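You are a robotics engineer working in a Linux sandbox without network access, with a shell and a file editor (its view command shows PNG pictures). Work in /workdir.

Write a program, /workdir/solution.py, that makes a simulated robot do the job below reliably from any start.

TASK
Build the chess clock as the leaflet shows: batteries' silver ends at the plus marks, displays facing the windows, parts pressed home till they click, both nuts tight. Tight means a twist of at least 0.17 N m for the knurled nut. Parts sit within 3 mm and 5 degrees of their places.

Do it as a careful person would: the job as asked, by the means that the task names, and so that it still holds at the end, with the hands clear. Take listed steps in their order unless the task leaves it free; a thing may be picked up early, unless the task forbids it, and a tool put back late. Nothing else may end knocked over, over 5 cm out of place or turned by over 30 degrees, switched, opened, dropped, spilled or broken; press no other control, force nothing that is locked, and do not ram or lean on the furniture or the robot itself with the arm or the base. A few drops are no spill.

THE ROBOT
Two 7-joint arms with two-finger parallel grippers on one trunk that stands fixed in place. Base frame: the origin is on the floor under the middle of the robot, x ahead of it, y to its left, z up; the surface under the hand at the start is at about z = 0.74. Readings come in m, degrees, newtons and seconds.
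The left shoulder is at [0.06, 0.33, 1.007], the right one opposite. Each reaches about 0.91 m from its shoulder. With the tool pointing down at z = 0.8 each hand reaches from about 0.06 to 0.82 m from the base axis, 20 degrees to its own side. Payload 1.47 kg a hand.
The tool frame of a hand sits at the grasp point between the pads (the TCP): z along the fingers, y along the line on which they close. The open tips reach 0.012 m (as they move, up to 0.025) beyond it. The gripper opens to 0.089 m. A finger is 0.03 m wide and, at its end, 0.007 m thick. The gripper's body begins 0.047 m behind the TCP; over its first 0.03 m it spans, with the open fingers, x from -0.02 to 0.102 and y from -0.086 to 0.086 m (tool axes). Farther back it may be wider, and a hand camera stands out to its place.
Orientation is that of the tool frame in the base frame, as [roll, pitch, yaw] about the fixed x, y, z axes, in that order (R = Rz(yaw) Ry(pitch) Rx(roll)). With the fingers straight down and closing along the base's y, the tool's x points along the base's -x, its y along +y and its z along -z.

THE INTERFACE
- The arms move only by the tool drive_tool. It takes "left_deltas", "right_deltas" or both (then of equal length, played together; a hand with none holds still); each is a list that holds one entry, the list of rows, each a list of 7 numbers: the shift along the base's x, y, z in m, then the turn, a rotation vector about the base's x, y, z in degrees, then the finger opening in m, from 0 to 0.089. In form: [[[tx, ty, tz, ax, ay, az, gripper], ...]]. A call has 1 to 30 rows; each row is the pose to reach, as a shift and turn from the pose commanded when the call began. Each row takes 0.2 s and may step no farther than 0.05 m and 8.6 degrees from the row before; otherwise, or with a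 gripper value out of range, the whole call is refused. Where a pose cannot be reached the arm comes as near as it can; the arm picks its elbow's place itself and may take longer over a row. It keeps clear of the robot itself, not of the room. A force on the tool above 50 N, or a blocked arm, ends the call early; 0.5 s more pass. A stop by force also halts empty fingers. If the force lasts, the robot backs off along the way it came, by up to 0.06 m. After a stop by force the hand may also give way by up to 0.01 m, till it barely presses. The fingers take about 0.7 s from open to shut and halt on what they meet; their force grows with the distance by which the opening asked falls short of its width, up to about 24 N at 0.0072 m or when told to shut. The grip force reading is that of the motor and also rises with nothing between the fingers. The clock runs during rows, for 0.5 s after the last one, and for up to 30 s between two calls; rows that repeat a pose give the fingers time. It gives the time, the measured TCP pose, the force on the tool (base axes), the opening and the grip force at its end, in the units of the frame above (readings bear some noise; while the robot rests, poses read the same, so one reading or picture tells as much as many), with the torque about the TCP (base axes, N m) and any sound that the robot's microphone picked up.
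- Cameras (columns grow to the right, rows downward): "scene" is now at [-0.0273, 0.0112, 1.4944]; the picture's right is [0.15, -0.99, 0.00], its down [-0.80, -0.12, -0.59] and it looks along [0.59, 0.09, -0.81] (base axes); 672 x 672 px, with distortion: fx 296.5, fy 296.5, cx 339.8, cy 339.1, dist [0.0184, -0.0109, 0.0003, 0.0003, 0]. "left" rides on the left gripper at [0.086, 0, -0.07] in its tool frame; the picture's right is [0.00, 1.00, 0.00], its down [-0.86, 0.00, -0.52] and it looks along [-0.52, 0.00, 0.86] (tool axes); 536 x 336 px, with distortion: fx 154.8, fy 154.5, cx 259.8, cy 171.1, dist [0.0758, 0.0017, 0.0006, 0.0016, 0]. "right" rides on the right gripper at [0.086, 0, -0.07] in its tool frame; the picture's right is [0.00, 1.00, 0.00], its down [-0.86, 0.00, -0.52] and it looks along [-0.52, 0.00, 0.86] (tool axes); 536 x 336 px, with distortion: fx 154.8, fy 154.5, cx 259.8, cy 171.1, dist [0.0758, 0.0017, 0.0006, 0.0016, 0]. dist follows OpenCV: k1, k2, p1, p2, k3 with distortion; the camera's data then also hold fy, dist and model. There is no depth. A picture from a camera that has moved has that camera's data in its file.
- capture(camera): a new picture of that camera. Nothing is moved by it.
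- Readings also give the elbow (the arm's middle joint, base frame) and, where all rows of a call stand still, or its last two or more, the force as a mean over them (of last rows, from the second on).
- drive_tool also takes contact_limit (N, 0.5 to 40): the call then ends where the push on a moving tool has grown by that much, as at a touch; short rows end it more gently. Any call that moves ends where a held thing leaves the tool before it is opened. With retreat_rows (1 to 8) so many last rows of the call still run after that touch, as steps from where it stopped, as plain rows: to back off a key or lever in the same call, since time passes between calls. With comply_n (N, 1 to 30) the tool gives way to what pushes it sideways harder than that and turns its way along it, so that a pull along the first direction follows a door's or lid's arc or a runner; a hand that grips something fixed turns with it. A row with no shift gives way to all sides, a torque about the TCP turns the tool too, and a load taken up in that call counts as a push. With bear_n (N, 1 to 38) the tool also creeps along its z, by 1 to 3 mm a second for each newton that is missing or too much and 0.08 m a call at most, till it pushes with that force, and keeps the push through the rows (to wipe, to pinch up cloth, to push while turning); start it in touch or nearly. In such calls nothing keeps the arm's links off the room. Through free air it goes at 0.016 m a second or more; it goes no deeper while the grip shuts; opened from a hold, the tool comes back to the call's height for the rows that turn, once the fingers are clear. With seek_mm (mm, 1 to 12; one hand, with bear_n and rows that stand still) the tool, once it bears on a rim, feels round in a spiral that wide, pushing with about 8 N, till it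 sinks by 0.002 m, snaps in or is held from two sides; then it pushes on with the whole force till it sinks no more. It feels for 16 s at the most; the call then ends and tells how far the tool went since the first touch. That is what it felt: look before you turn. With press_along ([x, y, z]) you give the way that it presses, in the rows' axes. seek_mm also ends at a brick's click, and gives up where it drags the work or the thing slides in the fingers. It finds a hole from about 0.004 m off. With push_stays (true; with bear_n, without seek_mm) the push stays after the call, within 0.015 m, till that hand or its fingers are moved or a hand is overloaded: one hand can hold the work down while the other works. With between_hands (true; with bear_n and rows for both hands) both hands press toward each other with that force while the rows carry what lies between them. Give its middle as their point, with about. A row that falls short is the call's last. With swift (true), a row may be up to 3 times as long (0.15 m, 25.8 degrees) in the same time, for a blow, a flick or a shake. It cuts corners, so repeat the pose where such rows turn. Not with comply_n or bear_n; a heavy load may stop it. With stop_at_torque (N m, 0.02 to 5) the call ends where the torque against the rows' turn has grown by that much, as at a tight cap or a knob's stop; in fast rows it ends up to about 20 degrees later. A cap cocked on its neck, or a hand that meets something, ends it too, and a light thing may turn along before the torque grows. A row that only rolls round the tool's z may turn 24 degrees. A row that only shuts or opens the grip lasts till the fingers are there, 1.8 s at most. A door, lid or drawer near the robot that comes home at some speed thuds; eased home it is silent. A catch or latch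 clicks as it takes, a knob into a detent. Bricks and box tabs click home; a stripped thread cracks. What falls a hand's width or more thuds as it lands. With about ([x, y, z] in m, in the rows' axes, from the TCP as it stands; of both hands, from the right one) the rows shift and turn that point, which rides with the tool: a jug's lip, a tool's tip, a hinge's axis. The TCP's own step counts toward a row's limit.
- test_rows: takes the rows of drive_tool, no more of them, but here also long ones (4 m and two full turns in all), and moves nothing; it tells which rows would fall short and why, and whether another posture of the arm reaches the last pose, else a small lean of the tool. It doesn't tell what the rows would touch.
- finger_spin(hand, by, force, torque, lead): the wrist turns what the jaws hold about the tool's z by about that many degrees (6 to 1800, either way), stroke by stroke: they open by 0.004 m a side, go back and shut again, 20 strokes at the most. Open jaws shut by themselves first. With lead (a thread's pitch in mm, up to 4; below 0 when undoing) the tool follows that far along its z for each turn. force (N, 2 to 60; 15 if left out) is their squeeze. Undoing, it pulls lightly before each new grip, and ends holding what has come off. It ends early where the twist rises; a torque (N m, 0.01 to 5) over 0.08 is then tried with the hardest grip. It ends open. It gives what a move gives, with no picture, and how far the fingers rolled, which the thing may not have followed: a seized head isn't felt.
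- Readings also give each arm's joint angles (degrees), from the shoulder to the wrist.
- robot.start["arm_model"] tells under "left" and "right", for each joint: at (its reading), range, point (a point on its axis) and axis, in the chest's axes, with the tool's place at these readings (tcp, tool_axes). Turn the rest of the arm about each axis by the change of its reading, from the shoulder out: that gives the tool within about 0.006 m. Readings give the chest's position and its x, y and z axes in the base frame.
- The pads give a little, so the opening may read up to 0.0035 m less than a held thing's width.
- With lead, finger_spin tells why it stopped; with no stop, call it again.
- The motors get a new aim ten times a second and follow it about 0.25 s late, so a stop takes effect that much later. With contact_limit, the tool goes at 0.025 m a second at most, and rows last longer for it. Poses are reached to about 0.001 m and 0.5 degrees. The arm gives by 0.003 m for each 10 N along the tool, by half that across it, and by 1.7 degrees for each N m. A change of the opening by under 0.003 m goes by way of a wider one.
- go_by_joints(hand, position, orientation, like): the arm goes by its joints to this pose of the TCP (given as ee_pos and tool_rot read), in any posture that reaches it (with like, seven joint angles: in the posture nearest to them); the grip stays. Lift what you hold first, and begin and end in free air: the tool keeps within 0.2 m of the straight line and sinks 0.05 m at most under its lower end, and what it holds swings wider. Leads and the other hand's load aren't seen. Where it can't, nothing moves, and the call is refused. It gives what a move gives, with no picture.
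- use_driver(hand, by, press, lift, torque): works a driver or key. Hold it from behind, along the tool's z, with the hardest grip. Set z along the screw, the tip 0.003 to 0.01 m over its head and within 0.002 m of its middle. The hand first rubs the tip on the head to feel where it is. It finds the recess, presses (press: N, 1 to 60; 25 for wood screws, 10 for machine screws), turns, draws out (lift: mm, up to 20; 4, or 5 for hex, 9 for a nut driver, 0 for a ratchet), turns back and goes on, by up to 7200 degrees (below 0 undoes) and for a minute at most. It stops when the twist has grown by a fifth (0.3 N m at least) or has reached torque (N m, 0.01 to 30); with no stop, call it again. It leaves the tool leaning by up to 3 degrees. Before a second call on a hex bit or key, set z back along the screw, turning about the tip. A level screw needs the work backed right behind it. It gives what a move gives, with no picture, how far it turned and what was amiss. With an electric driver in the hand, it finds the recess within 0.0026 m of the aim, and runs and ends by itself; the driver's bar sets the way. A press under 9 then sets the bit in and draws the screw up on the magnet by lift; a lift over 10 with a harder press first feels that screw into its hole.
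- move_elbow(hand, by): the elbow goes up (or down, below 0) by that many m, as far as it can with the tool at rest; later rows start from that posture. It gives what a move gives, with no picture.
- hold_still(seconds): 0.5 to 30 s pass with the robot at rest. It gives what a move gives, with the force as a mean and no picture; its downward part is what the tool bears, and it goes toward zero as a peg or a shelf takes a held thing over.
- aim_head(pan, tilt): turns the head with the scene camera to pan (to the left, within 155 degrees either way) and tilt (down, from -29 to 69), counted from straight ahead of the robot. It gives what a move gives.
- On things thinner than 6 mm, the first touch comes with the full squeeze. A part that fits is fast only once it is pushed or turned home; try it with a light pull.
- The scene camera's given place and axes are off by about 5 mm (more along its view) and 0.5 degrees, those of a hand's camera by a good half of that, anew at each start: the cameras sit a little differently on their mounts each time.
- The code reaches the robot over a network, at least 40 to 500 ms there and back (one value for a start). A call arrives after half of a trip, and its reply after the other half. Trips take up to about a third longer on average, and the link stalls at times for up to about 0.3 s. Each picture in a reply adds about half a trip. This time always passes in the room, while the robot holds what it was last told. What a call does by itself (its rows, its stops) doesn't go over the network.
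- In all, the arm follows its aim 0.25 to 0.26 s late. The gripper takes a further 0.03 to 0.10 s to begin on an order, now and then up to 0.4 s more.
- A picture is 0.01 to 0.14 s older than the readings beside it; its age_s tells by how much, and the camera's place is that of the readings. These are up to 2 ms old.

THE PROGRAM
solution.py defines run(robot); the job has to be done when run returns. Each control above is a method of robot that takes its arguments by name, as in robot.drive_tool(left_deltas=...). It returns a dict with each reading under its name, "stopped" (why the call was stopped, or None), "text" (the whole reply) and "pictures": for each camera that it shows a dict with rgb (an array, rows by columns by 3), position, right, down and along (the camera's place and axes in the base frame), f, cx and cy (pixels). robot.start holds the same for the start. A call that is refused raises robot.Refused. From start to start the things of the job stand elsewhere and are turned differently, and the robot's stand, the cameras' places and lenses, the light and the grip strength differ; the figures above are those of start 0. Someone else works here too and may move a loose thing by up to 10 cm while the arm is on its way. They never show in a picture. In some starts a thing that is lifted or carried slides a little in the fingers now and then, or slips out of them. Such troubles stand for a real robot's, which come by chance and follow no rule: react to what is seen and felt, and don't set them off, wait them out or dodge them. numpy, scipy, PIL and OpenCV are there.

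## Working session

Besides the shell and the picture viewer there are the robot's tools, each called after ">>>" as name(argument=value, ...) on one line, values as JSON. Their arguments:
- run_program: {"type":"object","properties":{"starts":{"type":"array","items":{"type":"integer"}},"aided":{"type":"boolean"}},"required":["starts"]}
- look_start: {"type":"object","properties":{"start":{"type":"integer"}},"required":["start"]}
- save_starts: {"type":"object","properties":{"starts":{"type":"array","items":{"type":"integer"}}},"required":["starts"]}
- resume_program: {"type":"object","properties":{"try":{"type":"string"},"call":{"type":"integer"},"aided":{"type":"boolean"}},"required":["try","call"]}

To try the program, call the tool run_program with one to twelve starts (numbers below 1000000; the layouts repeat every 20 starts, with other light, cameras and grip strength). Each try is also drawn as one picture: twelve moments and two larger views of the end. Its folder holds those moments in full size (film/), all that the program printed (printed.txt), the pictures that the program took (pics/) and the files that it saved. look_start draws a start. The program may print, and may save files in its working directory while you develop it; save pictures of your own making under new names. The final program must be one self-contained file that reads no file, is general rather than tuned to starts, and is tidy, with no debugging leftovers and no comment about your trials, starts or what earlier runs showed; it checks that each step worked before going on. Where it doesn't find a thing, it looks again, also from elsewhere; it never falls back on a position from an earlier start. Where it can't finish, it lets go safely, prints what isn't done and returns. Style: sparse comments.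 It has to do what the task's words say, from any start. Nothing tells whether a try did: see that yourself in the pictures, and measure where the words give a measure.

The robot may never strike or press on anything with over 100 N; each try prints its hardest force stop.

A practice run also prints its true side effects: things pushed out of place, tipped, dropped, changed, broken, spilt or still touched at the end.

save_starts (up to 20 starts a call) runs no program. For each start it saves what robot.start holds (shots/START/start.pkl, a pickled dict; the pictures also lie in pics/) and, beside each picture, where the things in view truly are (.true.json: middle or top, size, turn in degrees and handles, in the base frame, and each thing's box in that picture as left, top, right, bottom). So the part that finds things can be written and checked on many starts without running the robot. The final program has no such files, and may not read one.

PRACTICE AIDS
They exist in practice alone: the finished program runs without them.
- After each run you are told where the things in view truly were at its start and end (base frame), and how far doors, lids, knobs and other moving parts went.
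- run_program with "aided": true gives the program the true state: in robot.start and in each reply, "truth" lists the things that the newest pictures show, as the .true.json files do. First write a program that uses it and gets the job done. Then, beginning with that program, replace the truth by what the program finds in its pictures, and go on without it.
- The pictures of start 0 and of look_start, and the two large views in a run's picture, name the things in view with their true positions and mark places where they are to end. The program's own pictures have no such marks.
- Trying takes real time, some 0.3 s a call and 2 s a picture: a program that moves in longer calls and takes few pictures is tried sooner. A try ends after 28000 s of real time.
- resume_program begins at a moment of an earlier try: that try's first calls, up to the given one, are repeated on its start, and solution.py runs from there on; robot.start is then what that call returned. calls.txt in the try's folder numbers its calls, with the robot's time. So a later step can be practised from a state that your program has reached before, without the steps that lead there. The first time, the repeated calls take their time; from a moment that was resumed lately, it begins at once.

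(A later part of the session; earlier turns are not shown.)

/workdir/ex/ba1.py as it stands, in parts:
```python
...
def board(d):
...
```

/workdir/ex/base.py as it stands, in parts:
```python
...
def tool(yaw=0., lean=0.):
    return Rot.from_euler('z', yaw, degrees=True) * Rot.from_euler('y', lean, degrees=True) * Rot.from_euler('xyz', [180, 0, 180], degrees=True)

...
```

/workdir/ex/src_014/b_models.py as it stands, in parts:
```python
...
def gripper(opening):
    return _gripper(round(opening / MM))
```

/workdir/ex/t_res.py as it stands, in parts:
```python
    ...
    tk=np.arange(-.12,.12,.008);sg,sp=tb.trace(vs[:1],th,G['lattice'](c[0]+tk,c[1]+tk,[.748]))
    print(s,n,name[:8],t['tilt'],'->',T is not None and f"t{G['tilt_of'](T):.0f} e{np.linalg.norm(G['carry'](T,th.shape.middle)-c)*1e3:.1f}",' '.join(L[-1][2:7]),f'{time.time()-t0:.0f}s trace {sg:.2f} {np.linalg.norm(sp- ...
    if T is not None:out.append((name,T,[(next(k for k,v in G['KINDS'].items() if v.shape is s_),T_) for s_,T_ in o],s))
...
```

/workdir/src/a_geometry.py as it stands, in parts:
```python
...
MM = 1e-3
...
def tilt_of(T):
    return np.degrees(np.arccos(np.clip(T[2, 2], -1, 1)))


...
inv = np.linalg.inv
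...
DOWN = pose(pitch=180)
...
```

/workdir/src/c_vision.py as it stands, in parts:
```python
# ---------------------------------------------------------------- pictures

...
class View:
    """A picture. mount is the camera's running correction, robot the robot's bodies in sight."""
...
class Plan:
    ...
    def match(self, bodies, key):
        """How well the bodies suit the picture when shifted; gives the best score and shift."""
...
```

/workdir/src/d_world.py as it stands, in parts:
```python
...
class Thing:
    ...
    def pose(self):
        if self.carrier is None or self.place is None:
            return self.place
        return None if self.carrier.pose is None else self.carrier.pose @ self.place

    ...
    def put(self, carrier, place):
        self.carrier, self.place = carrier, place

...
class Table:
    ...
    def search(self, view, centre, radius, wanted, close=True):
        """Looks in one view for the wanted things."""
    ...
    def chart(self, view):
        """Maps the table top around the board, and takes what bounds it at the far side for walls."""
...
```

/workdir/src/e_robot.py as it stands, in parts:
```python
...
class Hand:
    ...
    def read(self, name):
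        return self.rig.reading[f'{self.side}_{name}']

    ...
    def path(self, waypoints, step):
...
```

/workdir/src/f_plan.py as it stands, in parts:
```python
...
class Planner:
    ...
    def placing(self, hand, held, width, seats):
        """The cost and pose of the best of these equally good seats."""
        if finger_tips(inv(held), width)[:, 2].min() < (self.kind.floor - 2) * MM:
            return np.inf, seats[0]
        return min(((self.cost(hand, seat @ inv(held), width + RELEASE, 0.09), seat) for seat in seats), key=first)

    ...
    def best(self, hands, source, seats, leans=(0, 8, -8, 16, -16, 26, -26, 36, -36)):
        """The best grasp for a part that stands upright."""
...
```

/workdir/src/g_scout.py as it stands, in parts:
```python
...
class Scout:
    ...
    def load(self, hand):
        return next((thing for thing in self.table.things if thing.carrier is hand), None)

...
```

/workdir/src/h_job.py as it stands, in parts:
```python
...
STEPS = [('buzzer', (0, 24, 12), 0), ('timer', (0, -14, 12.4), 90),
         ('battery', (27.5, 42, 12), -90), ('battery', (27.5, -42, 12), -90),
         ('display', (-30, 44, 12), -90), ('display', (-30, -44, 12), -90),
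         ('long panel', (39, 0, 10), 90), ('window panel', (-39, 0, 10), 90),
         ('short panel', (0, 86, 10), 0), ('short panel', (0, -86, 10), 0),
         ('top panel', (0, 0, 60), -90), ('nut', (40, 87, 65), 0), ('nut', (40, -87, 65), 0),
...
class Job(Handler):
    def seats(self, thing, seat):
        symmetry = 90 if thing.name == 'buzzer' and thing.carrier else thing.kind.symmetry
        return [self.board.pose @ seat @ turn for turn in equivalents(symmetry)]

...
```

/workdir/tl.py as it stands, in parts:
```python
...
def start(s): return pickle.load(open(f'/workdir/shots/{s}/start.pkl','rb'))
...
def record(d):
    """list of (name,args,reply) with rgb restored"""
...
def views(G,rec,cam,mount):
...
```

```bash
cd /workdir && cat ex/t_surv.py | head -40; echo ----; cat ex/t_resc.py; echo ----; cat ex/replay.py; echo; ls shots shots/12 shots/12/pics; python3 -c "
import json
d=json.load(open('shots/12/pics/000_scene.true.json'))
print(type(d)); 
for t in (d if isinstance(d,list) else d.get('things',d)): print(t)
" | cut -c1-250; ls keep/009 keep/010
```

```text
import sys,time;sys.path[:0]=['/workdir']
import tl,json,io,contextlib,glob
exec(tl.src('abcd'));G=globals();np.set_printoptions(precision=3,suppress=True,linewidth=200)
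def truth(rec):
    T={}
    for n,a,o in rec:
        for t in o.get('truth',[]):T[(t['name'],tuple(t['centre']))]=t
    return list(T.values())
def judge(T,tr):
    bad=[]
    for t in T.things:
        if t.pose is None:
            if t.carrier is None:bad.append('MISS '+t.name)
            continue
        nm={'white button':'large','black button':'large','red button':'small','yellow button':'small'}.get(t.name,t.name)
        c=[x for x in tr if nm in x['name']]
        if c:
            x=min(c,key=lambda x:norm(t.middle-x['centre']));e=norm(t.middle-x['centre']);a=abs(wrap(yaw_of(t.pose)-x['yaw'],t.kind.symmetry or 1e-3))
            if e>.015 or a>8:bad.append(f'OFF {t.name} {e:.3f} {a:.0f}')
    return bad
if __name__=='__main__':
  for s in map(int,sys.argv[1:]):
    rec=tl.record(f'keep/009/009_start{s}');T=Table();v=tl.views(G,rec,'scene',np.zeros(6))[0];t0=time.time();o=io.StringIO()
    with contextlib.redirect_stdout(o):
        T.chart(v);T.search(v,[.55,0],.75,[t for t in T.things if t.shape.radius>.05]);print('--')
        for h in('left','right'):
            for v in tl.views(G,rec,h,np.zeros(6))[-4:]:T.search(v,v.eye,.24)
    print(s,round(time.time()-t0,1),judge(T,truth(rec)),' '.join(l[6:].split('[')[0].replace(' button','').replace(' 0.','.') or '--' for l in o.getvalue().splitlines()))
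----
import sys,time,io,contextlib,pickle;sys.path[:0]=['/workdir','/workdir/ex']
import numpy as np,tl
exec(tl.src());np.set_printoptions(precision=2,suppress=True,linewidth=200)
class R: pass
class Stop(Exception):pass
def stop(*a,**k):raise Stop
sv={}
for name,T,o,s in pickle.load(open(f'ex/fallen{sys.argv[1]}.pkl','rb')):
    r=R();r.start=tl.start(s);job=Job(r);tb=job.table;ob=[(KINDS[k].shape,P) for k,P in o];tb.bodies=lambda *a:ob
    if s not in sv: sv[s]=tl.views(globals(),tl.record(f'keep/014/014_start{s}'),'scene',np.zeros(6))[1]
    tb.board.place=o[0][1];tb.chart(sv[s]);th=next(t for t in tb.things if t.name==name);th.put(None,T);th.fallen=True
    _,at,yaw=next(x for x in STEPS if x[0]==name);seat=pose(np.array(at)*MM,yaw);got=[];job.pick=lambda t,g:got.append(g)
    t0=time.time();print(s,round(tilt_of(T)),end=' ');job.fetch(th,seat);g=got[0];print(f'    {time.time()-t0:.1f}s w{g.width:.4f}',end=' ')
    if g.hand is None: print();continue
    pl=Planner(tb,th);print('tips z',(finger_tips(T@g.tool,g.width)[:,2].min()-.74).round(4),'place',round(pl.placing(g.hand,g.held,g.width,job.seats(th,seat))[0],1),end=' ');holds=pl.free_holds(g.held,g.width);print('holds',len(holds),end=' ')
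    if holds and tilt_of(T)>20:
        th.put(g.hand,g.held);job.rig.reading[g.hand.side+'_width']=g.width;job.park=stop;job.set_down=stop
        try:job.hand_over(g.hand,holds)
        except Stop:pass
    else:print()
----
"""python3 ex/replay.py RUNDIR [-s] [-u N] [-v tag:from:to ...] : replays a recorded try; -s uses current src"""
import sys,os;sys.path[:0]=['/workdir']
import tl,cv2,numpy as np
class End(BaseException):pass
class Fake:
    class Refused(Exception):pass
    def __init__(s,rec,G,until):s.rec=rec;s.start=rec[0][2];s.i=0;s.G=G;s.until=until
    def __getattr__(s,n):
        def f(**a):
            s.i+=1
            if s.i>=len(s.rec) or s.i>s.until:raise End()
            if s.rec[s.i][0]!=n:print('DIVERGED at',s.i,n,s.rec[s.i][0]);raise End()
            s.G['_N'][0]=s.i;return s.rec[s.i][2]
        return f
def replay(d,cur=False,until=1e9,show=None,quiet=False,patch=None):
    G={'__name__':'__main__'};exec(compile(tl.src() if cur else open(d+'/solution.py').read(),'solution','exec'),G)
    np.set_printoptions(precision=4,suppress=True,linewidth=200)
    if show:G['_show']=lambda *a:show(G,*a)
    if quiet:G['_log']=lambda *a:0
    if patch:patch(G)
    job=G['Job'](Fake(tl.record(d),G,until))
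    try:job.build()
    except End:pass
    return G,job

shots:
0
1
10
11
12
13
14
15
16
17
18
19
2
3
4
5
6
7
8
9

shots/12:
pics
start.pkl

shots/12/pics:
000_left.json
000_left.png
000_left.true.json
000_right.json
000_right.png
000_right.true.json
000_scene.json
000_scene.png
000_scene.true.json
<class 'dict'>
{'name': 'window panel', 'centre': [0.751, 0.28, 0.769], 'size': [0.163, 0.004, 0.05], 'yaw': -85.0, 'tilt': 0, 'foot_top_z': [0.744, 0.794], 'box': [207, 288, 248, 302]}
{'name': 'long panel', 'centre': [0.8, 0.284, 0.769], 'size': [0.163, 0.004, 0.05], 'yaw': -85.0, 'tilt': 0, 'foot_top_z': [0.744, 0.794], 'box': [202, 278, 248, 293]}
{'name': 'short panel', 'centre': [0.696, 0.328, 0.769], 'size': [0.07, 0.004, 0.05], 'yaw': -85.0, 'tilt': 0, 'foot_top_z': [0.744, 0.794], 'box': [191, 308, 217, 317]}
{'name': 'short panel', 'centre': [0.705, 0.224, 0.769], 'size': [0.07, 0.004, 0.05], 'yaw': -85.0, 'tilt': 0, 'foot_top_z': [0.744, 0.794], 'box': [225, 299, 251, 311]}
{'name': 'top panel', 'centre': [0.696, -0.398, 0.749], 'size': [0.194, 0.1, 0.019], 'yaw': -88.0, 'tilt': 0, 'foot_top_z': [0.74, 0.759], 'box': [398, 282, 462, 309]}
{'name': 'timer module', 'centre': [0.754, -0.048, 0.747], 'size': [0.024, 0.016, 0.013], 'yaw': -83.0, 'tilt': 0, 'foot_top_z': [0.74, 0.753], 'box': [319, 290, 327, 295]}
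{'name': 'buzzer', 'centre': [0.508, -0.3, 0.748], 'size': [0.015, 0.015, 0.016], 'yaw': 31.0, 'tilt': 0, 'foot_top_z': [0.74, 0.756], 'box': [413, 339, 418, 346]}
{'name': 'battery', 'centre': [0.469, 0.262, 0.747], 'size': [0.05, 0.014, 0.014], 'yaw': -177.0, 'tilt': 90, 'foot_top_z': [0.74, 0.754], 'box': [217, 366, 224, 384]}
{'name': 'display module', 'centre': [0.529, 0.194, 0.762], 'size': [0.052, 0.007, 0.038], 'yaw': -82.0, 'tilt': 0, 'foot_top_z': [0.743, 0.781], 'box': [235, 345, 256, 357]}
{'name': 'battery', 'centre': [0.591, 0.355, 0.747], 'size': [0.05, 0.014, 0.014], 'yaw': 145.0, 'tilt': 0, 'foot_top_z': [0.74, 0.754], 'box': [185, 336, 201, 351]}
{'name': 'display module', 'centre': [0.541, 0.109, 0.762], 'size': [0.052, 0.007, 0.038], 'yaw': -82.0, 'tilt': 0, 'foot_top_z': [0.743, 0.781], 'box': [265, 338, 285, 351]}
{'name': 'knurled nut', 'centre': [0.49, -0.357, 0.746], 'size': [0.025, 0.025, 0.013], 'yaw': 30.0, 'tilt': 0, 'foot_top_z': [0.74, 0.753], 'box': [432, 342, 441, 350]}
{'name': 'knurled nut', 'centre': [0.54, -0.357, 0.746], 'size': [0.025, 0.025, 0.013], 'yaw': -82.0, 'tilt': 0, 'foot_top_z': [0.74, 0.753], 'box': [427, 328, 436, 337]}
{'name': 'large button', 'centre': [0.558, -0.522, 0.748], 'size': [0.03, 0.03, 0.016], 'yaw': -106.0, 'tilt': 0, 'foot_top_z': [0.74, 0.756], 'box': [475, 318, 486, 328]}
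{'name': 'large button', 'centre': [0.509, -0.004, 0.748], 'size': [0.03, 0.03, 0.016], 'yaw': -39.0, 'tilt': 0, 'foot_top_z': [0.74, 0.756], 'box': [311, 347, 321, 359]}
{'name': 'small button', 'centre': [0.543, -0.101, 0.748], 'size': [0.017, 0.017, 0.016], 'yaw': 42.0, 'tilt': 0, 'foot_top_z': [0.74, 0.756], 'box': [345, 337, 350, 344]}
keep/009:
009_start0
009_start12
009_start13
009_start15
009_start16
009_start18
009_start19
009_start2
009_start5
009_start7
009_start8
009_start9

keep/010:
010_start0
010_start15
010_start8
```

```bash
cd /workdir && cat > ex/lay.py <<'EOF'
"""offline layouts from truth"""
import sys,io,contextlib,json,glob,pickle,os;sys.path[:0]=['/workdir','/workdir/ex']
import numpy as np,tl
exec(tl.src());np.set_printoptions(precision=2,suppress=True,linewidth=200)
class R: pass
def layout(s):
    r=R();r.start=tl.start(s);job=Job(r);tb=job.table
    v=View(r.start['pictures']['scene'],np.zeros(6),[(gripper(h.read('width')),h.pose) for h in job.hands])
    tr=[]
    for f in glob.glob(f'/workdir/shots/{s}/pics/*.true.json'):
        d=json.load(open(f))
        for t in d.get('things',d):
            if not any(t['centre']==u['centre'] for u in tr):tr.append(t)
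    def P(t,z=None):return pose([*t['centre'][:2],t['foot_top_z'][0] if z is None else z],t['yaw'])
    def by(n):return [t for t in tr if n in t['name']]
    def th(n):return [t for t in tb.things if t.name==n]
    w,l=by('window')[0],by('long panel')[0];T=P(w,.74)
    if (inv(T)@P(l))[1,3]<0:T=T@pose(yaw=180)
    th('rack')[0].place=T
    d=by('display');th('stand')[0].place=pose([*np.mean([x['centre'][:2] for x in d],0),.74],d[0]['yaw']) if len(d)==2 else None
    for n,m in [('top panel','top panel'),('timer','timer'),('buzzer','buzzer'),('battery','battery'),('nut','nut')]:
        for a,b in zip(th(n),by(m)):a.place=P(b)
    for a,b in zip(th('white button')+th('black button'),by('large')):a.place=P(b)
    for a,b in zip(th('red button')+th('yellow button'),by('small')):a.place=P(b)
    with contextlib.redirect_stdout(io.StringIO()):
        tb.search(v,[.55,0],.66,[tb.board],close=False)
        if tb.board.place is None:return None
        x,y=tb.board.pose[:2,3];tb.board.place=pose([.485+round((x-.485)/.05)*.05,round(y/.05)*.05,.74])
        d=f'/workdir/keep/009/009_start{s}'
        if os.path.exists(d):v=tl.views(globals(),tl.record(d),'scene',np.zeros(6))[0]
        tb.chart(v)
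    job.view=v
    return job
if __name__=='__main__':
    import time
    for s in map(int,sys.argv[1:]):
        job=layout(s)
        if job is None:print(s,'no board');continue
        tb=job.table;out=[];t0=time.time()
        for name,at,yaw in STEPS:
            t=next(t for t in tb.things if t.name==name and t.carrier is not tb.board);seat=pose(np.array(at)*MM,yaw)
            if t.pose is not None:
                for seat in [seat]+[seat@pose(yaw=180)]*(name=='battery'):
                    pl=Planner(tb,t);seats=job.seats(t,seat);g=pl.best(job.hands,t.pose,seats,**dict(leans=(0,)) if name=='nut' else {})
                    if g.hand is None:out.append(f'{name[:5]}:inf');continue
                    pc=pl.placing(g.hand,g.held,g.width,seats)[0];ask=np.degrees(np.arcsin(abs(g.tool[2,1])))
                    if g.cost>(8 if name=='battery' else 5.5) or ask>1:out.append(f'{name[:5]}:{g.cost:.0f}(p{pc:.0f} l{tilt_of(g.held@DOWN):.0f} a{ask:.0f})')
            t.put(tb.board,seat)
        print(s,tb.board.pose[:2,3],f'{time.time()-t0:.0f}s',' '.join(out),flush=True)
EOF
export OMP_NUM_THREADS=1; (python3 ex/lay.py 0 1 2 3 4 5 6 7 8 9 > /tmp/a.txt 2>&1 & python3 ex/lay.py 10 11 12 13 14 15 16 17 18 19 > /tmp/b.txt 2>&1; wait); cat /tmp/a.txt /tmp/b.txt
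```

```text
0 [0.48 0.1 ] 7s 
1 [ 0.48 -0.1 ] 5s 
2 [0.64 0.05] 8s top p:inf nut:6(p0 l0 a9)
3 [0.54 0.05] 6s 
4 [0.54 0.1 ] 11s 
5 [ 0.64 -0.1 ] 6s batte:23(p20 l8 a0) batte:31(p24 l26 a0) nut:inf
6 [0.64 0.05] 6s long :6(p0 l0 a6)
7 [ 0.58 -0.05] 9s batte:20(p19 l0 a0) batte:10(p4 l26 a0) batte:31(p24 l26 a3)
8 [ 0.54 -0.05] 8s batte:9(p4 l16 a0)
9 [0.64 0.05] 8s top p:inf black:7(p0 l36 a0)
10 [0.54 0.05] 10s batte:9(p4 l16 a0) red b:9(p0 l36 a0)
11 [ 0.48 -0.05] 9s batte:29(p24 l26 a0)
12 [0.64 0.  ] 8s timer:12(p2 l8 a9) long :7(p0 l0 a9) nut:inf
13 [0.64 0.05] 7s long :6(p0 l0 a6) top p:8(p1 l16 a6)
14 [0.54 0.  ] 7s 
15 [ 0.48 -0.05] 7s 
16 [0.58 0.05] 8s 
17 [ 0.58 -0.05] 7s 
18 [ 0.54 -0.1 ] 8s 
19 [ 0.64 -0.05] 4s batte:20(p19 l0 a0) batte:31(p24 l26 a0) batte:11(p4 l16 a6) nut:inf
```

```bash
cd /workdir && python3 ex/tab.py 016 battery | cut -c1-200 | head -40; ./sl 016 9 255 283 200 | grep -v settled
```

```text
 1 [353] battery l c7.19 lean16 x8.93 on4.2 TROUBLE the fingers
 1 [389] battery l c19.48 lean0 x-30.97 on7.7 h0.94 e[0.2 0.5 -0.9] went[-0.2, -0.2, -27.9] p(0.8 1.1 9.4) TROUBLEt click home
 1 [406] battery l c19.48 lean0 x-30.97 on7.8 h0.73 e[0.6 -0.4 0.6] went[-0.1, 7.2, 0.4] p(-5.5 -0.6 9.6) TROUBLEt click home
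 1 [424] battery l c19.48 lean0 x-30.97 on7.7 h0.8 e[0.4 -0.2 -0.1] went[-4.5, 2.1, 0.1] TROUBLEt click home
 1 [431] battery l c19.48 lean0 x-30.97 on4.2 SETD
 1 [456] battery r c7.24 lean16 x-8.93 on2.8 h0.81 e[0.5 0.1 -1.1] went[-0.4, -0.2, -4.3] SNAP DONE
 1 [479] battery l c7.26 lean16 x-8.93 on6.2 TROUBLE the fingers
 1 [514] battery l c8.03 lean0 x14.81 on3.0 h0.79 e[1.1 -0.5 -0.3] went[-2.1, 2.9, -1.0] p(-2.4 -2.0 5.3) TROUBLEt click home
 1 [531] battery l c8.03 lean0 x14.81 on2.9 h0.8 e[0.1 0.1 0.1] went[-2.8, 3.2, -0.1] p(-3.2 -2.7 5.6) TROUBLEt click home
 1 [548] battery l c8.03 lean0 x14.81 on2.9 h0.7 e[0.4 0.2 -0.2] went[-1.1, 3.2, 0.0] p(-3.3 -1.2 5.3) TROUBLEt click home
 1 [555] battery l c8.03 lean0 x14.81 on3.0 SETD
 1 [582] battery r c7.25 lean16 x8.93 on3.6 h0.89 e[0.2 -0.1 -0.3] went[-0.4, -0.1, -4.1] SNAP DONE
 2 [129] battery l c7.41 lean16 x-8.93 on4.2 h0.61 e[0.2 0.3 -0.1] went[-0.1, 0.1, -4.6] SNAP DONE
 2 [146] battery l c7.55 lean16 x8.93 on4.2 h0.87 e[0.9 0.5 -0.7] went[-0.2, -0.1, -4.9] SNAP DONE
 4 [432] battery l c7.25 lean16 x8.93 on10.1 TROUBLE the fingers
 4 [470] battery r c10.19 lean0 x15.66 on5.6 h0.55 e[0.1 -0.7 -0.8] went[-0.8, -4.6, 0.0] p(5.0 0.1 5.4) TROUBLEt click home
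 4 [487] battery r c10.19 lean0 x15.66 on3.5 h0.47 e[0. -0.1 -0.7] went[0.1, -3.4, 0.1] p(4.0 1.1 5.8) TROUBLEt click home
 4 [504] battery r c10.19 lean0 x15.66 on4.4 h0.43 e[0.2 -1.3 0.1] went[-0.2, -4.4, 0.0] p(5.0 0.2 5.7) TROUBLEt click home
 4 [511] battery r c10.19 lean0 x15.66 on4.4 SETD
 4 [672] battery r c7.19 lean16 x-8.93 on5.6 h0.56 e[0.5 -0.3 -0.3] went[-1.3, -2.0, -7.8] LATESNAP p(1.0 -0.2 0.0) DONE
 4 [691] battery l c7.14 lean16 x-8.93 on5.6 TROUBLE the fingers
 4 [719] battery l c30.35 lean8 x7.97 on19.2 h0.91 e[1.1 -0.1 -0.4] went[-1.4, 0.0, -6.5] p(-0.2 -0.0 2.4) TROUBLEt click home
 4 [738] battery l c30.35 lean8 x7.97 on25.9 SETD
 4 [763] battery r c7.28 lean16 x8.93 on6.6 h0.82 e[0.7 -1. -0.3] went[-0.2, 0.0, -4.8] SNAP DONE
 7 [130] battery r c7.33 lean16 x-8.93 on4.1 h0.93 e[0.4 -0.4 -0.4] went[-0.4, -0.1, -4.8] SNAP DONE
 7 [149] battery l c21.68 lean0 x0.00 on19.1 h0.55 e[-1.1 -0.5 -0.1] went[-7.6, -2.2, -3.0] p(2.3 -7.0 3.5) TROUBLEt click home
 7 [168] battery l c21.68 lean0 x0.00 on13.1 h0.55 e[-0.1 0. -0.5] went[-3.0, 6.8, -1.6] p(-6.8 -2.9 2.8) TROUBLEt click home
 7 [186] battery l c21.68 lean0 x0.00 on13.6 h0.54 e[-0.4 -0.6 -0.4] went[-3.2, -0.2, 0.1] TROUBLEt click home
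 7 [193] battery l c21.68 lean0 x0.00 on13.6 SETD
 7 [220] battery r c7.28 lean16 x8.93 on4.0 h0.95 e[1. -0.5 -1.4] went[-0.8, -2.0, -8.7] p(0.1 0.5 1.6) TROUBLEt click home
 7 [238] battery r c7.28 lean16 x8.93 on2.8 h0.45 e[0.6 0.6 -3. ] went[-5.6, -3.2, -3.6] p(3.1 -3.6 0.7) TROUBLEt click home
 7 [255] battery r c7.28 lean16 x8.93 on2.8 h0.36 e[1.1 0.9 -3.4] went[-5.8, -3.1, -3.6] p(3.0 -4.4 -1.0) TROUBLEt click home
 7 [263] battery r c7.28 lean16 x8.93 on2.8 SETD
 7 [285] battery r c7.23 lean16 x8.93 on2.5 h0.91 e[0.2 -0.3 -0.4] went[-0.6, -1.1, -7.8] p(-0.5 0.8 2.5) TROUBLEt click home
 7 [303] battery r c7.23 lean16 x8.93 on39.5 SETD
 7 [330] battery r c7.23 lean16 x8.93 on2.6 h0.89 e[0.6 -0.4 -0.7] went[-0.1, -1.6, -5.5] p(-0.1 1.1 2.7) TROUBLEt click home
 7 [347] battery r c7.23 lean16 x8.93 on31.0 SETD
 7 [369] battery r c7.23 lean16 x8.93 on2.9 h0.94 e[0.5 -0.2 -1. ] went[-0.3, 0.0, -4.4] SNAP DONE
 8 [157] battery l c8.87 lean16 x8.93 on3.6 h0.83 e[0.6 -0.2 -0.1] went[-0.3, 0.1, -4.5] SNAP DONE
 8 [178] battery l c7.33 lean16 x-8.93 on7.1 h0.58 e[0.4 0.5 -0.6] went[-0.2, 0.1, -4.7] SNAP DONE
[257] between True 0.7 553 0.83 0.13 -0.17
[258] gripped window panel 0.0038 [ 0.2576 -0.9055 -0.4537] [-0.8, 0.0, -0.5]
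[260] hold window panel 0.92 100 [-0.5 -0.3 0. ] [ 0.04 -0.01 0.12] true-est [-1. 0.4 -0.3]
[260] onward True 2.4 False
[263] hold window panel 0.88 104 [-0.4 0. -0. ] [0. 0. 0.13] true-est [-0.4 0.2 -0.1]
 [265] l {cl: 2.5} F[0.1, 0.0, -0.2] w0.0038 r7: CONTACT
[265] rests 1.02 -0.72 49.52 -0.14 -0.31 -0.11 
 [267] l {cl: 2.5} F[0.3, -0.1, -0.3] w0.0038 r5: CONTACT
[267] rests 1.11 -0.70 46.88 -0.24 -0.21 0.19 
[270] rests 1.21 -1.22 41.98 -0.44 -0.21 -0.01 [0.13, -1.13, 1.7]
 [272] l {cl: 2.5} F[0.3, -0.1, 0.1] w0.0038 r7: CONTACT
[272] rests -0.20 -0.15 38.78 -0.24 -0.21 0.09 
[275] rests -0.26 0.12 34.41 -0.44 -0.51 0.09 [0.09, -1.49, 1.82]
 [277] l {cl: 2.5} F[-0.5, 0.0, -0.4] w0.0038 r5: CONTACT
[277] rests -0.67 -0.57 31.17 -0.34 -0.41 0.09 
 [279] l {cl: 2.5} F[0.4, -0.1, 0.8] w0.0038 r6: CONTACT
[279] rests -0.76 -0.22 28.11 -0.14 -0.51 -0.31 
The window panel: it did not enter.
[280] TROUBLE window panel it did not enter
[282] hold window panel 0.76 134 [-0.1 0.2 0. ] [ 0.02 -0.01 0.2 ] true-est [-4.3 0.5 -6. ]
```

```bash
cd /workdir && cat ex/tq.py; python3 - <<'EOF'
import pickle
f=open('/workdir/keep/016/016_start9/record.pkl','rb');R=[]
try:
    while 1:R.append(pickle.load(f))
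except EOFError:pass
print(R[266][2]['text'][:1500]); print([k for k in R[266][2] if 'mean' in k])
for i in range(260,281):
    n,a,o=R[i]
    if n=='drive_tool':
        s='left' if 'left_deltas' in a else 'right'
        print(i,len(a[s+'_deltas'][0]),a.get('contact_limit'),o[s+'_ee_pos'],o[s+'_ft_force'],o.get(s+'_mean force'),o[s+'_ft_torque'])
EOF
```

```text
import sys,re,glob;sys.path[:0]=['/workdir','/workdir/ex']
import numpy as np,pickle
def recs(d):
    f=open(d+'/record.pkl','rb');o=[]
    try:
        while 1:o.append(pickle.load(f))
    except EOFError:return o
for d in sorted(glob.glob('keep/01[34]/*')):
    R=recs(d);cur=None;k=0
    for l in open(d+'/log.txt'):
        m=re.match(r'\[(\d+)\] PLAN (\w+ ?\w*)',l)
        if m:cur=m[2];k=0
        m=re.match(r'\[(\d+)\] touch (.*)',l)
        if m and cur in('window panel','long panel') and k<1:
            k+=1;n=int(m[1]);a,o=R[n][1:];s='left' if 'left_deltas' in a else 'right';p=R[n-1][2]
            print(d[-8:],cur,m[2].split()[2],'before',p[s+'_ft_torque'],'after',o[s+'_ft_torque'],o[s+'_ft_force'],[x for x in o['text'].split('\n') if 'mean' in x][:1])
t: 591.6
left_ee_pos: [0.5943, 0.027, 0.8639]
left_tool_rot: [-179.8, 0.2, -89.9]
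left_ft_force: [-0.9, 0.6, -0.4]
left_ft_torque: [0.01, 0.05, -0.02]
left_width: 0.0038
left_grip_force: 18.4
left_joint angles: [16.6, 34.5, 16.8, 87.8, -11.3, 59.2, -53.5]
left_elbow: [0.2549, 0.2568, 1.2184]
right_ee_pos: [0.3135, -0.5831, 0.9981]
right_tool_rot: [180.0, 0.0, -45.2]
right_ft_force: [-0.8, -0.5, 0.2]
right_ft_torque: [0.0, -0.02, 0.01]
right_width: 0.0199
right_grip_force: 0.0
right_joint angles: [-43.2, -22.7, -1.6, 134.1, -0.6, 68.7, 0.8]
right_elbow: [0.0111, -0.2866, 1.2992]
left joints allow a turn about the tool's z of: [140.0, -260.0]
chest position: [-0.0001, 0.0, 1.007]
chest axes: [[1.0, 0.0, 0.0], [0.0, 1.0, 0.0], [0.0, 0.0, 1.0]]
head pan, tilt: [-0.1, 51.9]
[]
261 22 None [0.6019, 0.0628, 0.9105] [0.3, -0.2, 0.2] None [-0.04, -0.02, 0.04]
262 6 None [0.594, 0.0268, 0.8954] [0.1, 0.8, -0.5] [0.13, -0.05, -0.26] [0.0, 0.01, 0.03]
264 8 6 [0.5936, 0.0265, 0.8669] [-0.8, -0.5, -0.1] None [-0.04, 0.01, -0.02]
265 8 2.5 [0.5945, 0.0274, 0.865] [0.1, 0.0, -0.2] None [-0.01, 0.04, -0.05]
266 28 None [0.5943, 0.027, 0.8639] [-0.9, 0.6, -0.4] None [0.01, 0.05, -0.02]
267 8 2.5 [0.5945, 0.0276, 0.8624] [0.3, -0.1, -0.3] None [0.02, 0.04, -0.05]
268 28 None [0.5947, 0.0277, 0.8613] [0.5, 0.4, 1.6] None [0.12, 0.04, 0.04]
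269 8 2.5 [0.5948, 0.0275, 0.8576] [-0.1, -2.1, 2.0] [0.08, -1.51, 2.5] [0.14, 0.0, -0.02]
270 4 None [0.5947, 0.0277, 0.8575] [-0.8, -0.1, 1.6] [0.13, -1.13, 1.7] [0.17, -0.03, -0.04]
271 28 None [0.5946, 0.0277, 0.8562] [-0.1, -0.5, -0.1] None [0.01, 0.01, 0.0]
272 8 2.5 [0.5939, 0.0263, 0.8543] [0.3, -0.1, 0.1] None [0.06, 0.01, 0.0]
273 28 None [0.5936, 0.0267, 0.8525] [-0.8, -0.2, -0.1] None [0.04, -0.01, 0.0]
274 8 2.5 [0.5933, 0.0257, 0.8499] [0.1, -1.7, 1.5] [0.17, -1.18, 1.63] [0.14, -0.01, -0.02]
275 4 None [0.5934, 0.0259, 0.8498] [0.9, -1.2, 1.1] [0.09, -1.49, 1.82] [0.13, -0.03, -0.01]
276 28 None [0.5943, 0.0252, 0.8485] [0.4, -0.7, 0.3] None [0.01, 0.02, 0.01]
277 8 2.5 [0.5942, 0.0256, 0.8466] [-0.5, 0.0, -0.4] None [0.05, -0.02, -0.01]
278 28 None [0.5937, 0.0264, 0.8453] [0.2, -0.2, 0.0] None [-0.01, 0.01, -0.01]
279 8 2.5 [0.5939, 0.0254, 0.8435] [0.4, -0.1, 0.8] None [0.05, -0.01, -0.01]
280 28 None [0.5933, 0.0259, 0.8415] [0.9, -0.5, -0.1] None [0.01, 0.05, -0.01]
```

```bash
cd /workdir && python3 - <<'EOF'
import re,glob
for d in sorted(glob.glob('keep/016/*')):
    cur=None;out=[]
    for l in open(d+'/log.txt'):
        m=re.match(r'\[(\d+)\] hold (\w+) panel',l)
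        if m and cur!=m[2]:cur=m[2];out.append(' | '+cur[:3])
        m=re.match(r'\[(\d+)\]\s+rests (\S+) (\S+) (\S+) \S+ \S+ (\S+)',l)
        if m:out.append(f'({float(m[2]):.1f},{float(m[3]):.1f},{float(m[4]):.1f})')
        if 'DONE' in l and 'panel' in l:cur=None;out.append('ok')
        if 'TROUBLE' in l and 'panel' in l:out.append('T')
    if out:print(d[-2:],' '.join(out)[:700])
EOF
```

```text
11  | top ok
13  | lon (-0.1,-0.5,48.9) ok  | win ok  | sho ok  | sho ok  | top ok
16  | top ok
t2  | lon ok  | win ok  | sho (-1.0,-0.4,49.5) ok  | sho (-1.1,-0.1,50.0) ok  | top ok
t5  | lon T ok  | win T T T T T T T T T T T T  | sho T T T (-0.3,0.5,55.9) (-0.5,-0.1,54.9) (-0.0,-0.5,53.6) (0.5,-0.2,52.4) (0.1,-0.0,51.6) (0.7,-0.1,50.8) (0.2,-0.1,50.0) T (0.1,0.4,50.5) (-0.6,0.2,49.2) (-0.1,-0.0,48.5) (-0.3,-0.0,47.9) (-0.7,-0.1,47.0) (-0.5,0.1,46.0) (-0.0,-0.2,44.4) T T  | top T ok
t7  | lon (0.2,0.8,50.0) ok  | win ok  | sho (-0.2,0.1,49.0) ok  | sho (0.2,-0.1,50.1) ok  | top ok
t8  | lon ok  | win ok  | sho ok  | sho ok  | top ok
t9  | lon (0.3,0.5,49.1) ok  | win (1.0,-0.7,49.5) (1.1,-0.7,46.9) (1.2,-1.2,42.0) (-0.2,-0.1,38.8) (-0.3,0.1,34.4) (-0.7,-0.6,31.2) (-0.8,-0.2,28.1) T T T T T T T T T T T T T T T T T T T
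```

```bash
cd /workdir && mkdir -p ex/src_016 && cp -n src/*.py ex/src_016/ && diff -rq src ex/src_016
cat > ex/ed.py <<'EOF'
def sub(f,a,b):
    p='/workdir/src/'+next(x for x in __import__('os').listdir('/workdir/src') if x.startswith(f+'_'));s=open(p).read()
    assert s.count(a)==1,(f,s.count(a),a[:70]);open(p,'w').write(s.replace(a,b))
def between(f,a,z,b):
    p='/workdir/src/'+next(x for x in __import__('os').listdir('/workdir/src') if x.startswith(f+'_'));s=open(p).read()
    assert s.count(a)==1,(f,s.count(a),a[:70]);i=s.index(a);j=s.index(z,i+1);open(p,'w').write(s[:i]+b+s[j:])
EOF
cat ex/x_drop.py; ./sl 016 8 395 470 190 | grep -i "button" | head -30
```

```text
_START = min(_YS, key=lambda s: 0)
def _choose(self):
    key = self.rig.robot.start['left_ee_pos'] + self.rig.robot.start['right_ee_pos']
    start = min(_YS, key=lambda s: norm(np.subtract(_YS[s], key)))
    if start not in _PLANS: return _build(self)
    rng = np.random.default_rng(start + _SEED); keep, drops = _PLANS[start]; todo = [k in drops for k in keep]
    STEPS[:] = [STEPS[k] for k in keep]; state = {}
    fit_part, align = self.fit_part, self.align
    def fit2(thing, seat):
        state['drop'] = todo.pop(0)
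        try: fit_part(thing, seat)
        except Defeat as e:
            _log('DEFEAT', thing.name, e); self.withdraw()
            if thing.pose is None: self.table.things.remove(thing)
            else: thing.put(self.board, inv(self.board.pose) @ thing.pose)
    def align2(hand, seat, measured):
        if state.pop('drop', 0):
            thing = self.load(hand); goal = self.board.pose @ seat @ inv(thing.place); t = rng.choice(_WHERE)
            p = (1 - t) * hand.posture(hand.aim) + t * hand.posture(goal); p[2] = goal[2, 3] - seat[2, 3] + .1
            self.bring(hand, hand.posed(p)); _log('DROP', thing.name, t)
            hand.drive([shift(x=.002) @ hand.aim, shift(x=.004) @ hand.aim, hand.aim], hand.read('width') + .004); hand.drive([hand.aim] * 3, 0.0)
        align(hand, seat, measured)
    self.fit_part, self.align = fit2, align2
    _build(self)
_build, Job.build = Job.build, _choose
[420] PLAN white button 0.93 ('right', 0.046, ([ 0.4 , -0.31, 0.77, 176.22, 0. , 0. ]), '0.00 0.00 28.67 -0.00 -180.00 -0.00') 
[428] gripped white button 0.03 [ 0.2667 0.0446 -0.281 ] [0.2, -0.2, 0.4]
[430] hold white button 0.46 145 [ 0.8 -0. 0.3] [-0. 0.02 0. ] true-est [0.3 0.5 0.2]
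[432] hold white button 0.49 106 [ 0.3 -0.7 0. ] [-0. 0. -0.] true-est [-0.1 1.5 0.7]
[437] verify white button 0.92 174 0.4
[437] DONE white button board 532.95 -52.01 740.05 0.00 0.00 -0.65 true-est [0.5 1. 0.5]
[437] PLAN black button 1.13 ('right', 0.046, ([ 0.59, -0.52, 0.77, 184.75, 0. , 0. ]), '0.00 0.00 28.67 -0.00 -180.00 -0.00') 
[444] gripped black button 0.0297 [-0.5686 -0.2833 0.2167] [-0.3, 0.8, -0.1]
[446] hold black button 0.96 104 [-0.1 0.8 0.2] [-0. 0.03 0. ] true-est [ 0. -0.4 0.4]
[448] hold black button 0.96 99 [-1. -0.1 0.1] [-0. 0.03 0. ] true-est [ 0.7 0.4 -0.3]
[453] verify black button 1.0 175 0.2
[453] DONE black button board 532.78 -51.61 740.05 0.00 0.00 -0.56 true-est [0.7 0.6 0.5]
[453] PLAN yellow button 1.02 ('right', 0.033, ([ 0.44, -0.16, 0.77, 200.84, -0. , 0. ]), '0.00 0.00 29.00 -0.00 -180.00 -0.00') 
[459] gripped yellow button 0.0167 [ 0.2288 0.0693 -0.2077] [-0.3, 0.3, 1.1]
[461] hold yellow button 0.85 80 [-0.1 0.8 0.1] [ 0. -0.01 0. ] true-est [102.7 23.7 -47.2]
[463] hold yellow button 0.74 76 [0.2 0.3 0.1] [-0. -0.01 -0. ] true-est [-29.1 50.8 32.1]
[468] verify yellow button 0.95 134 0.2
[468] DONE yellow button board 533.09 -51.59 740.05 0.00 0.00 -0.62 true-est [-29.5 -51.4 0.5]
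[468] PLAN red button 1.43 ('right', 0.033, ([ 0.68, -0.17, 0.77, 300.47, -0. , -0. ]), '0.00 0.00 29.00 -0.00 -180.00 -0.00') 
```

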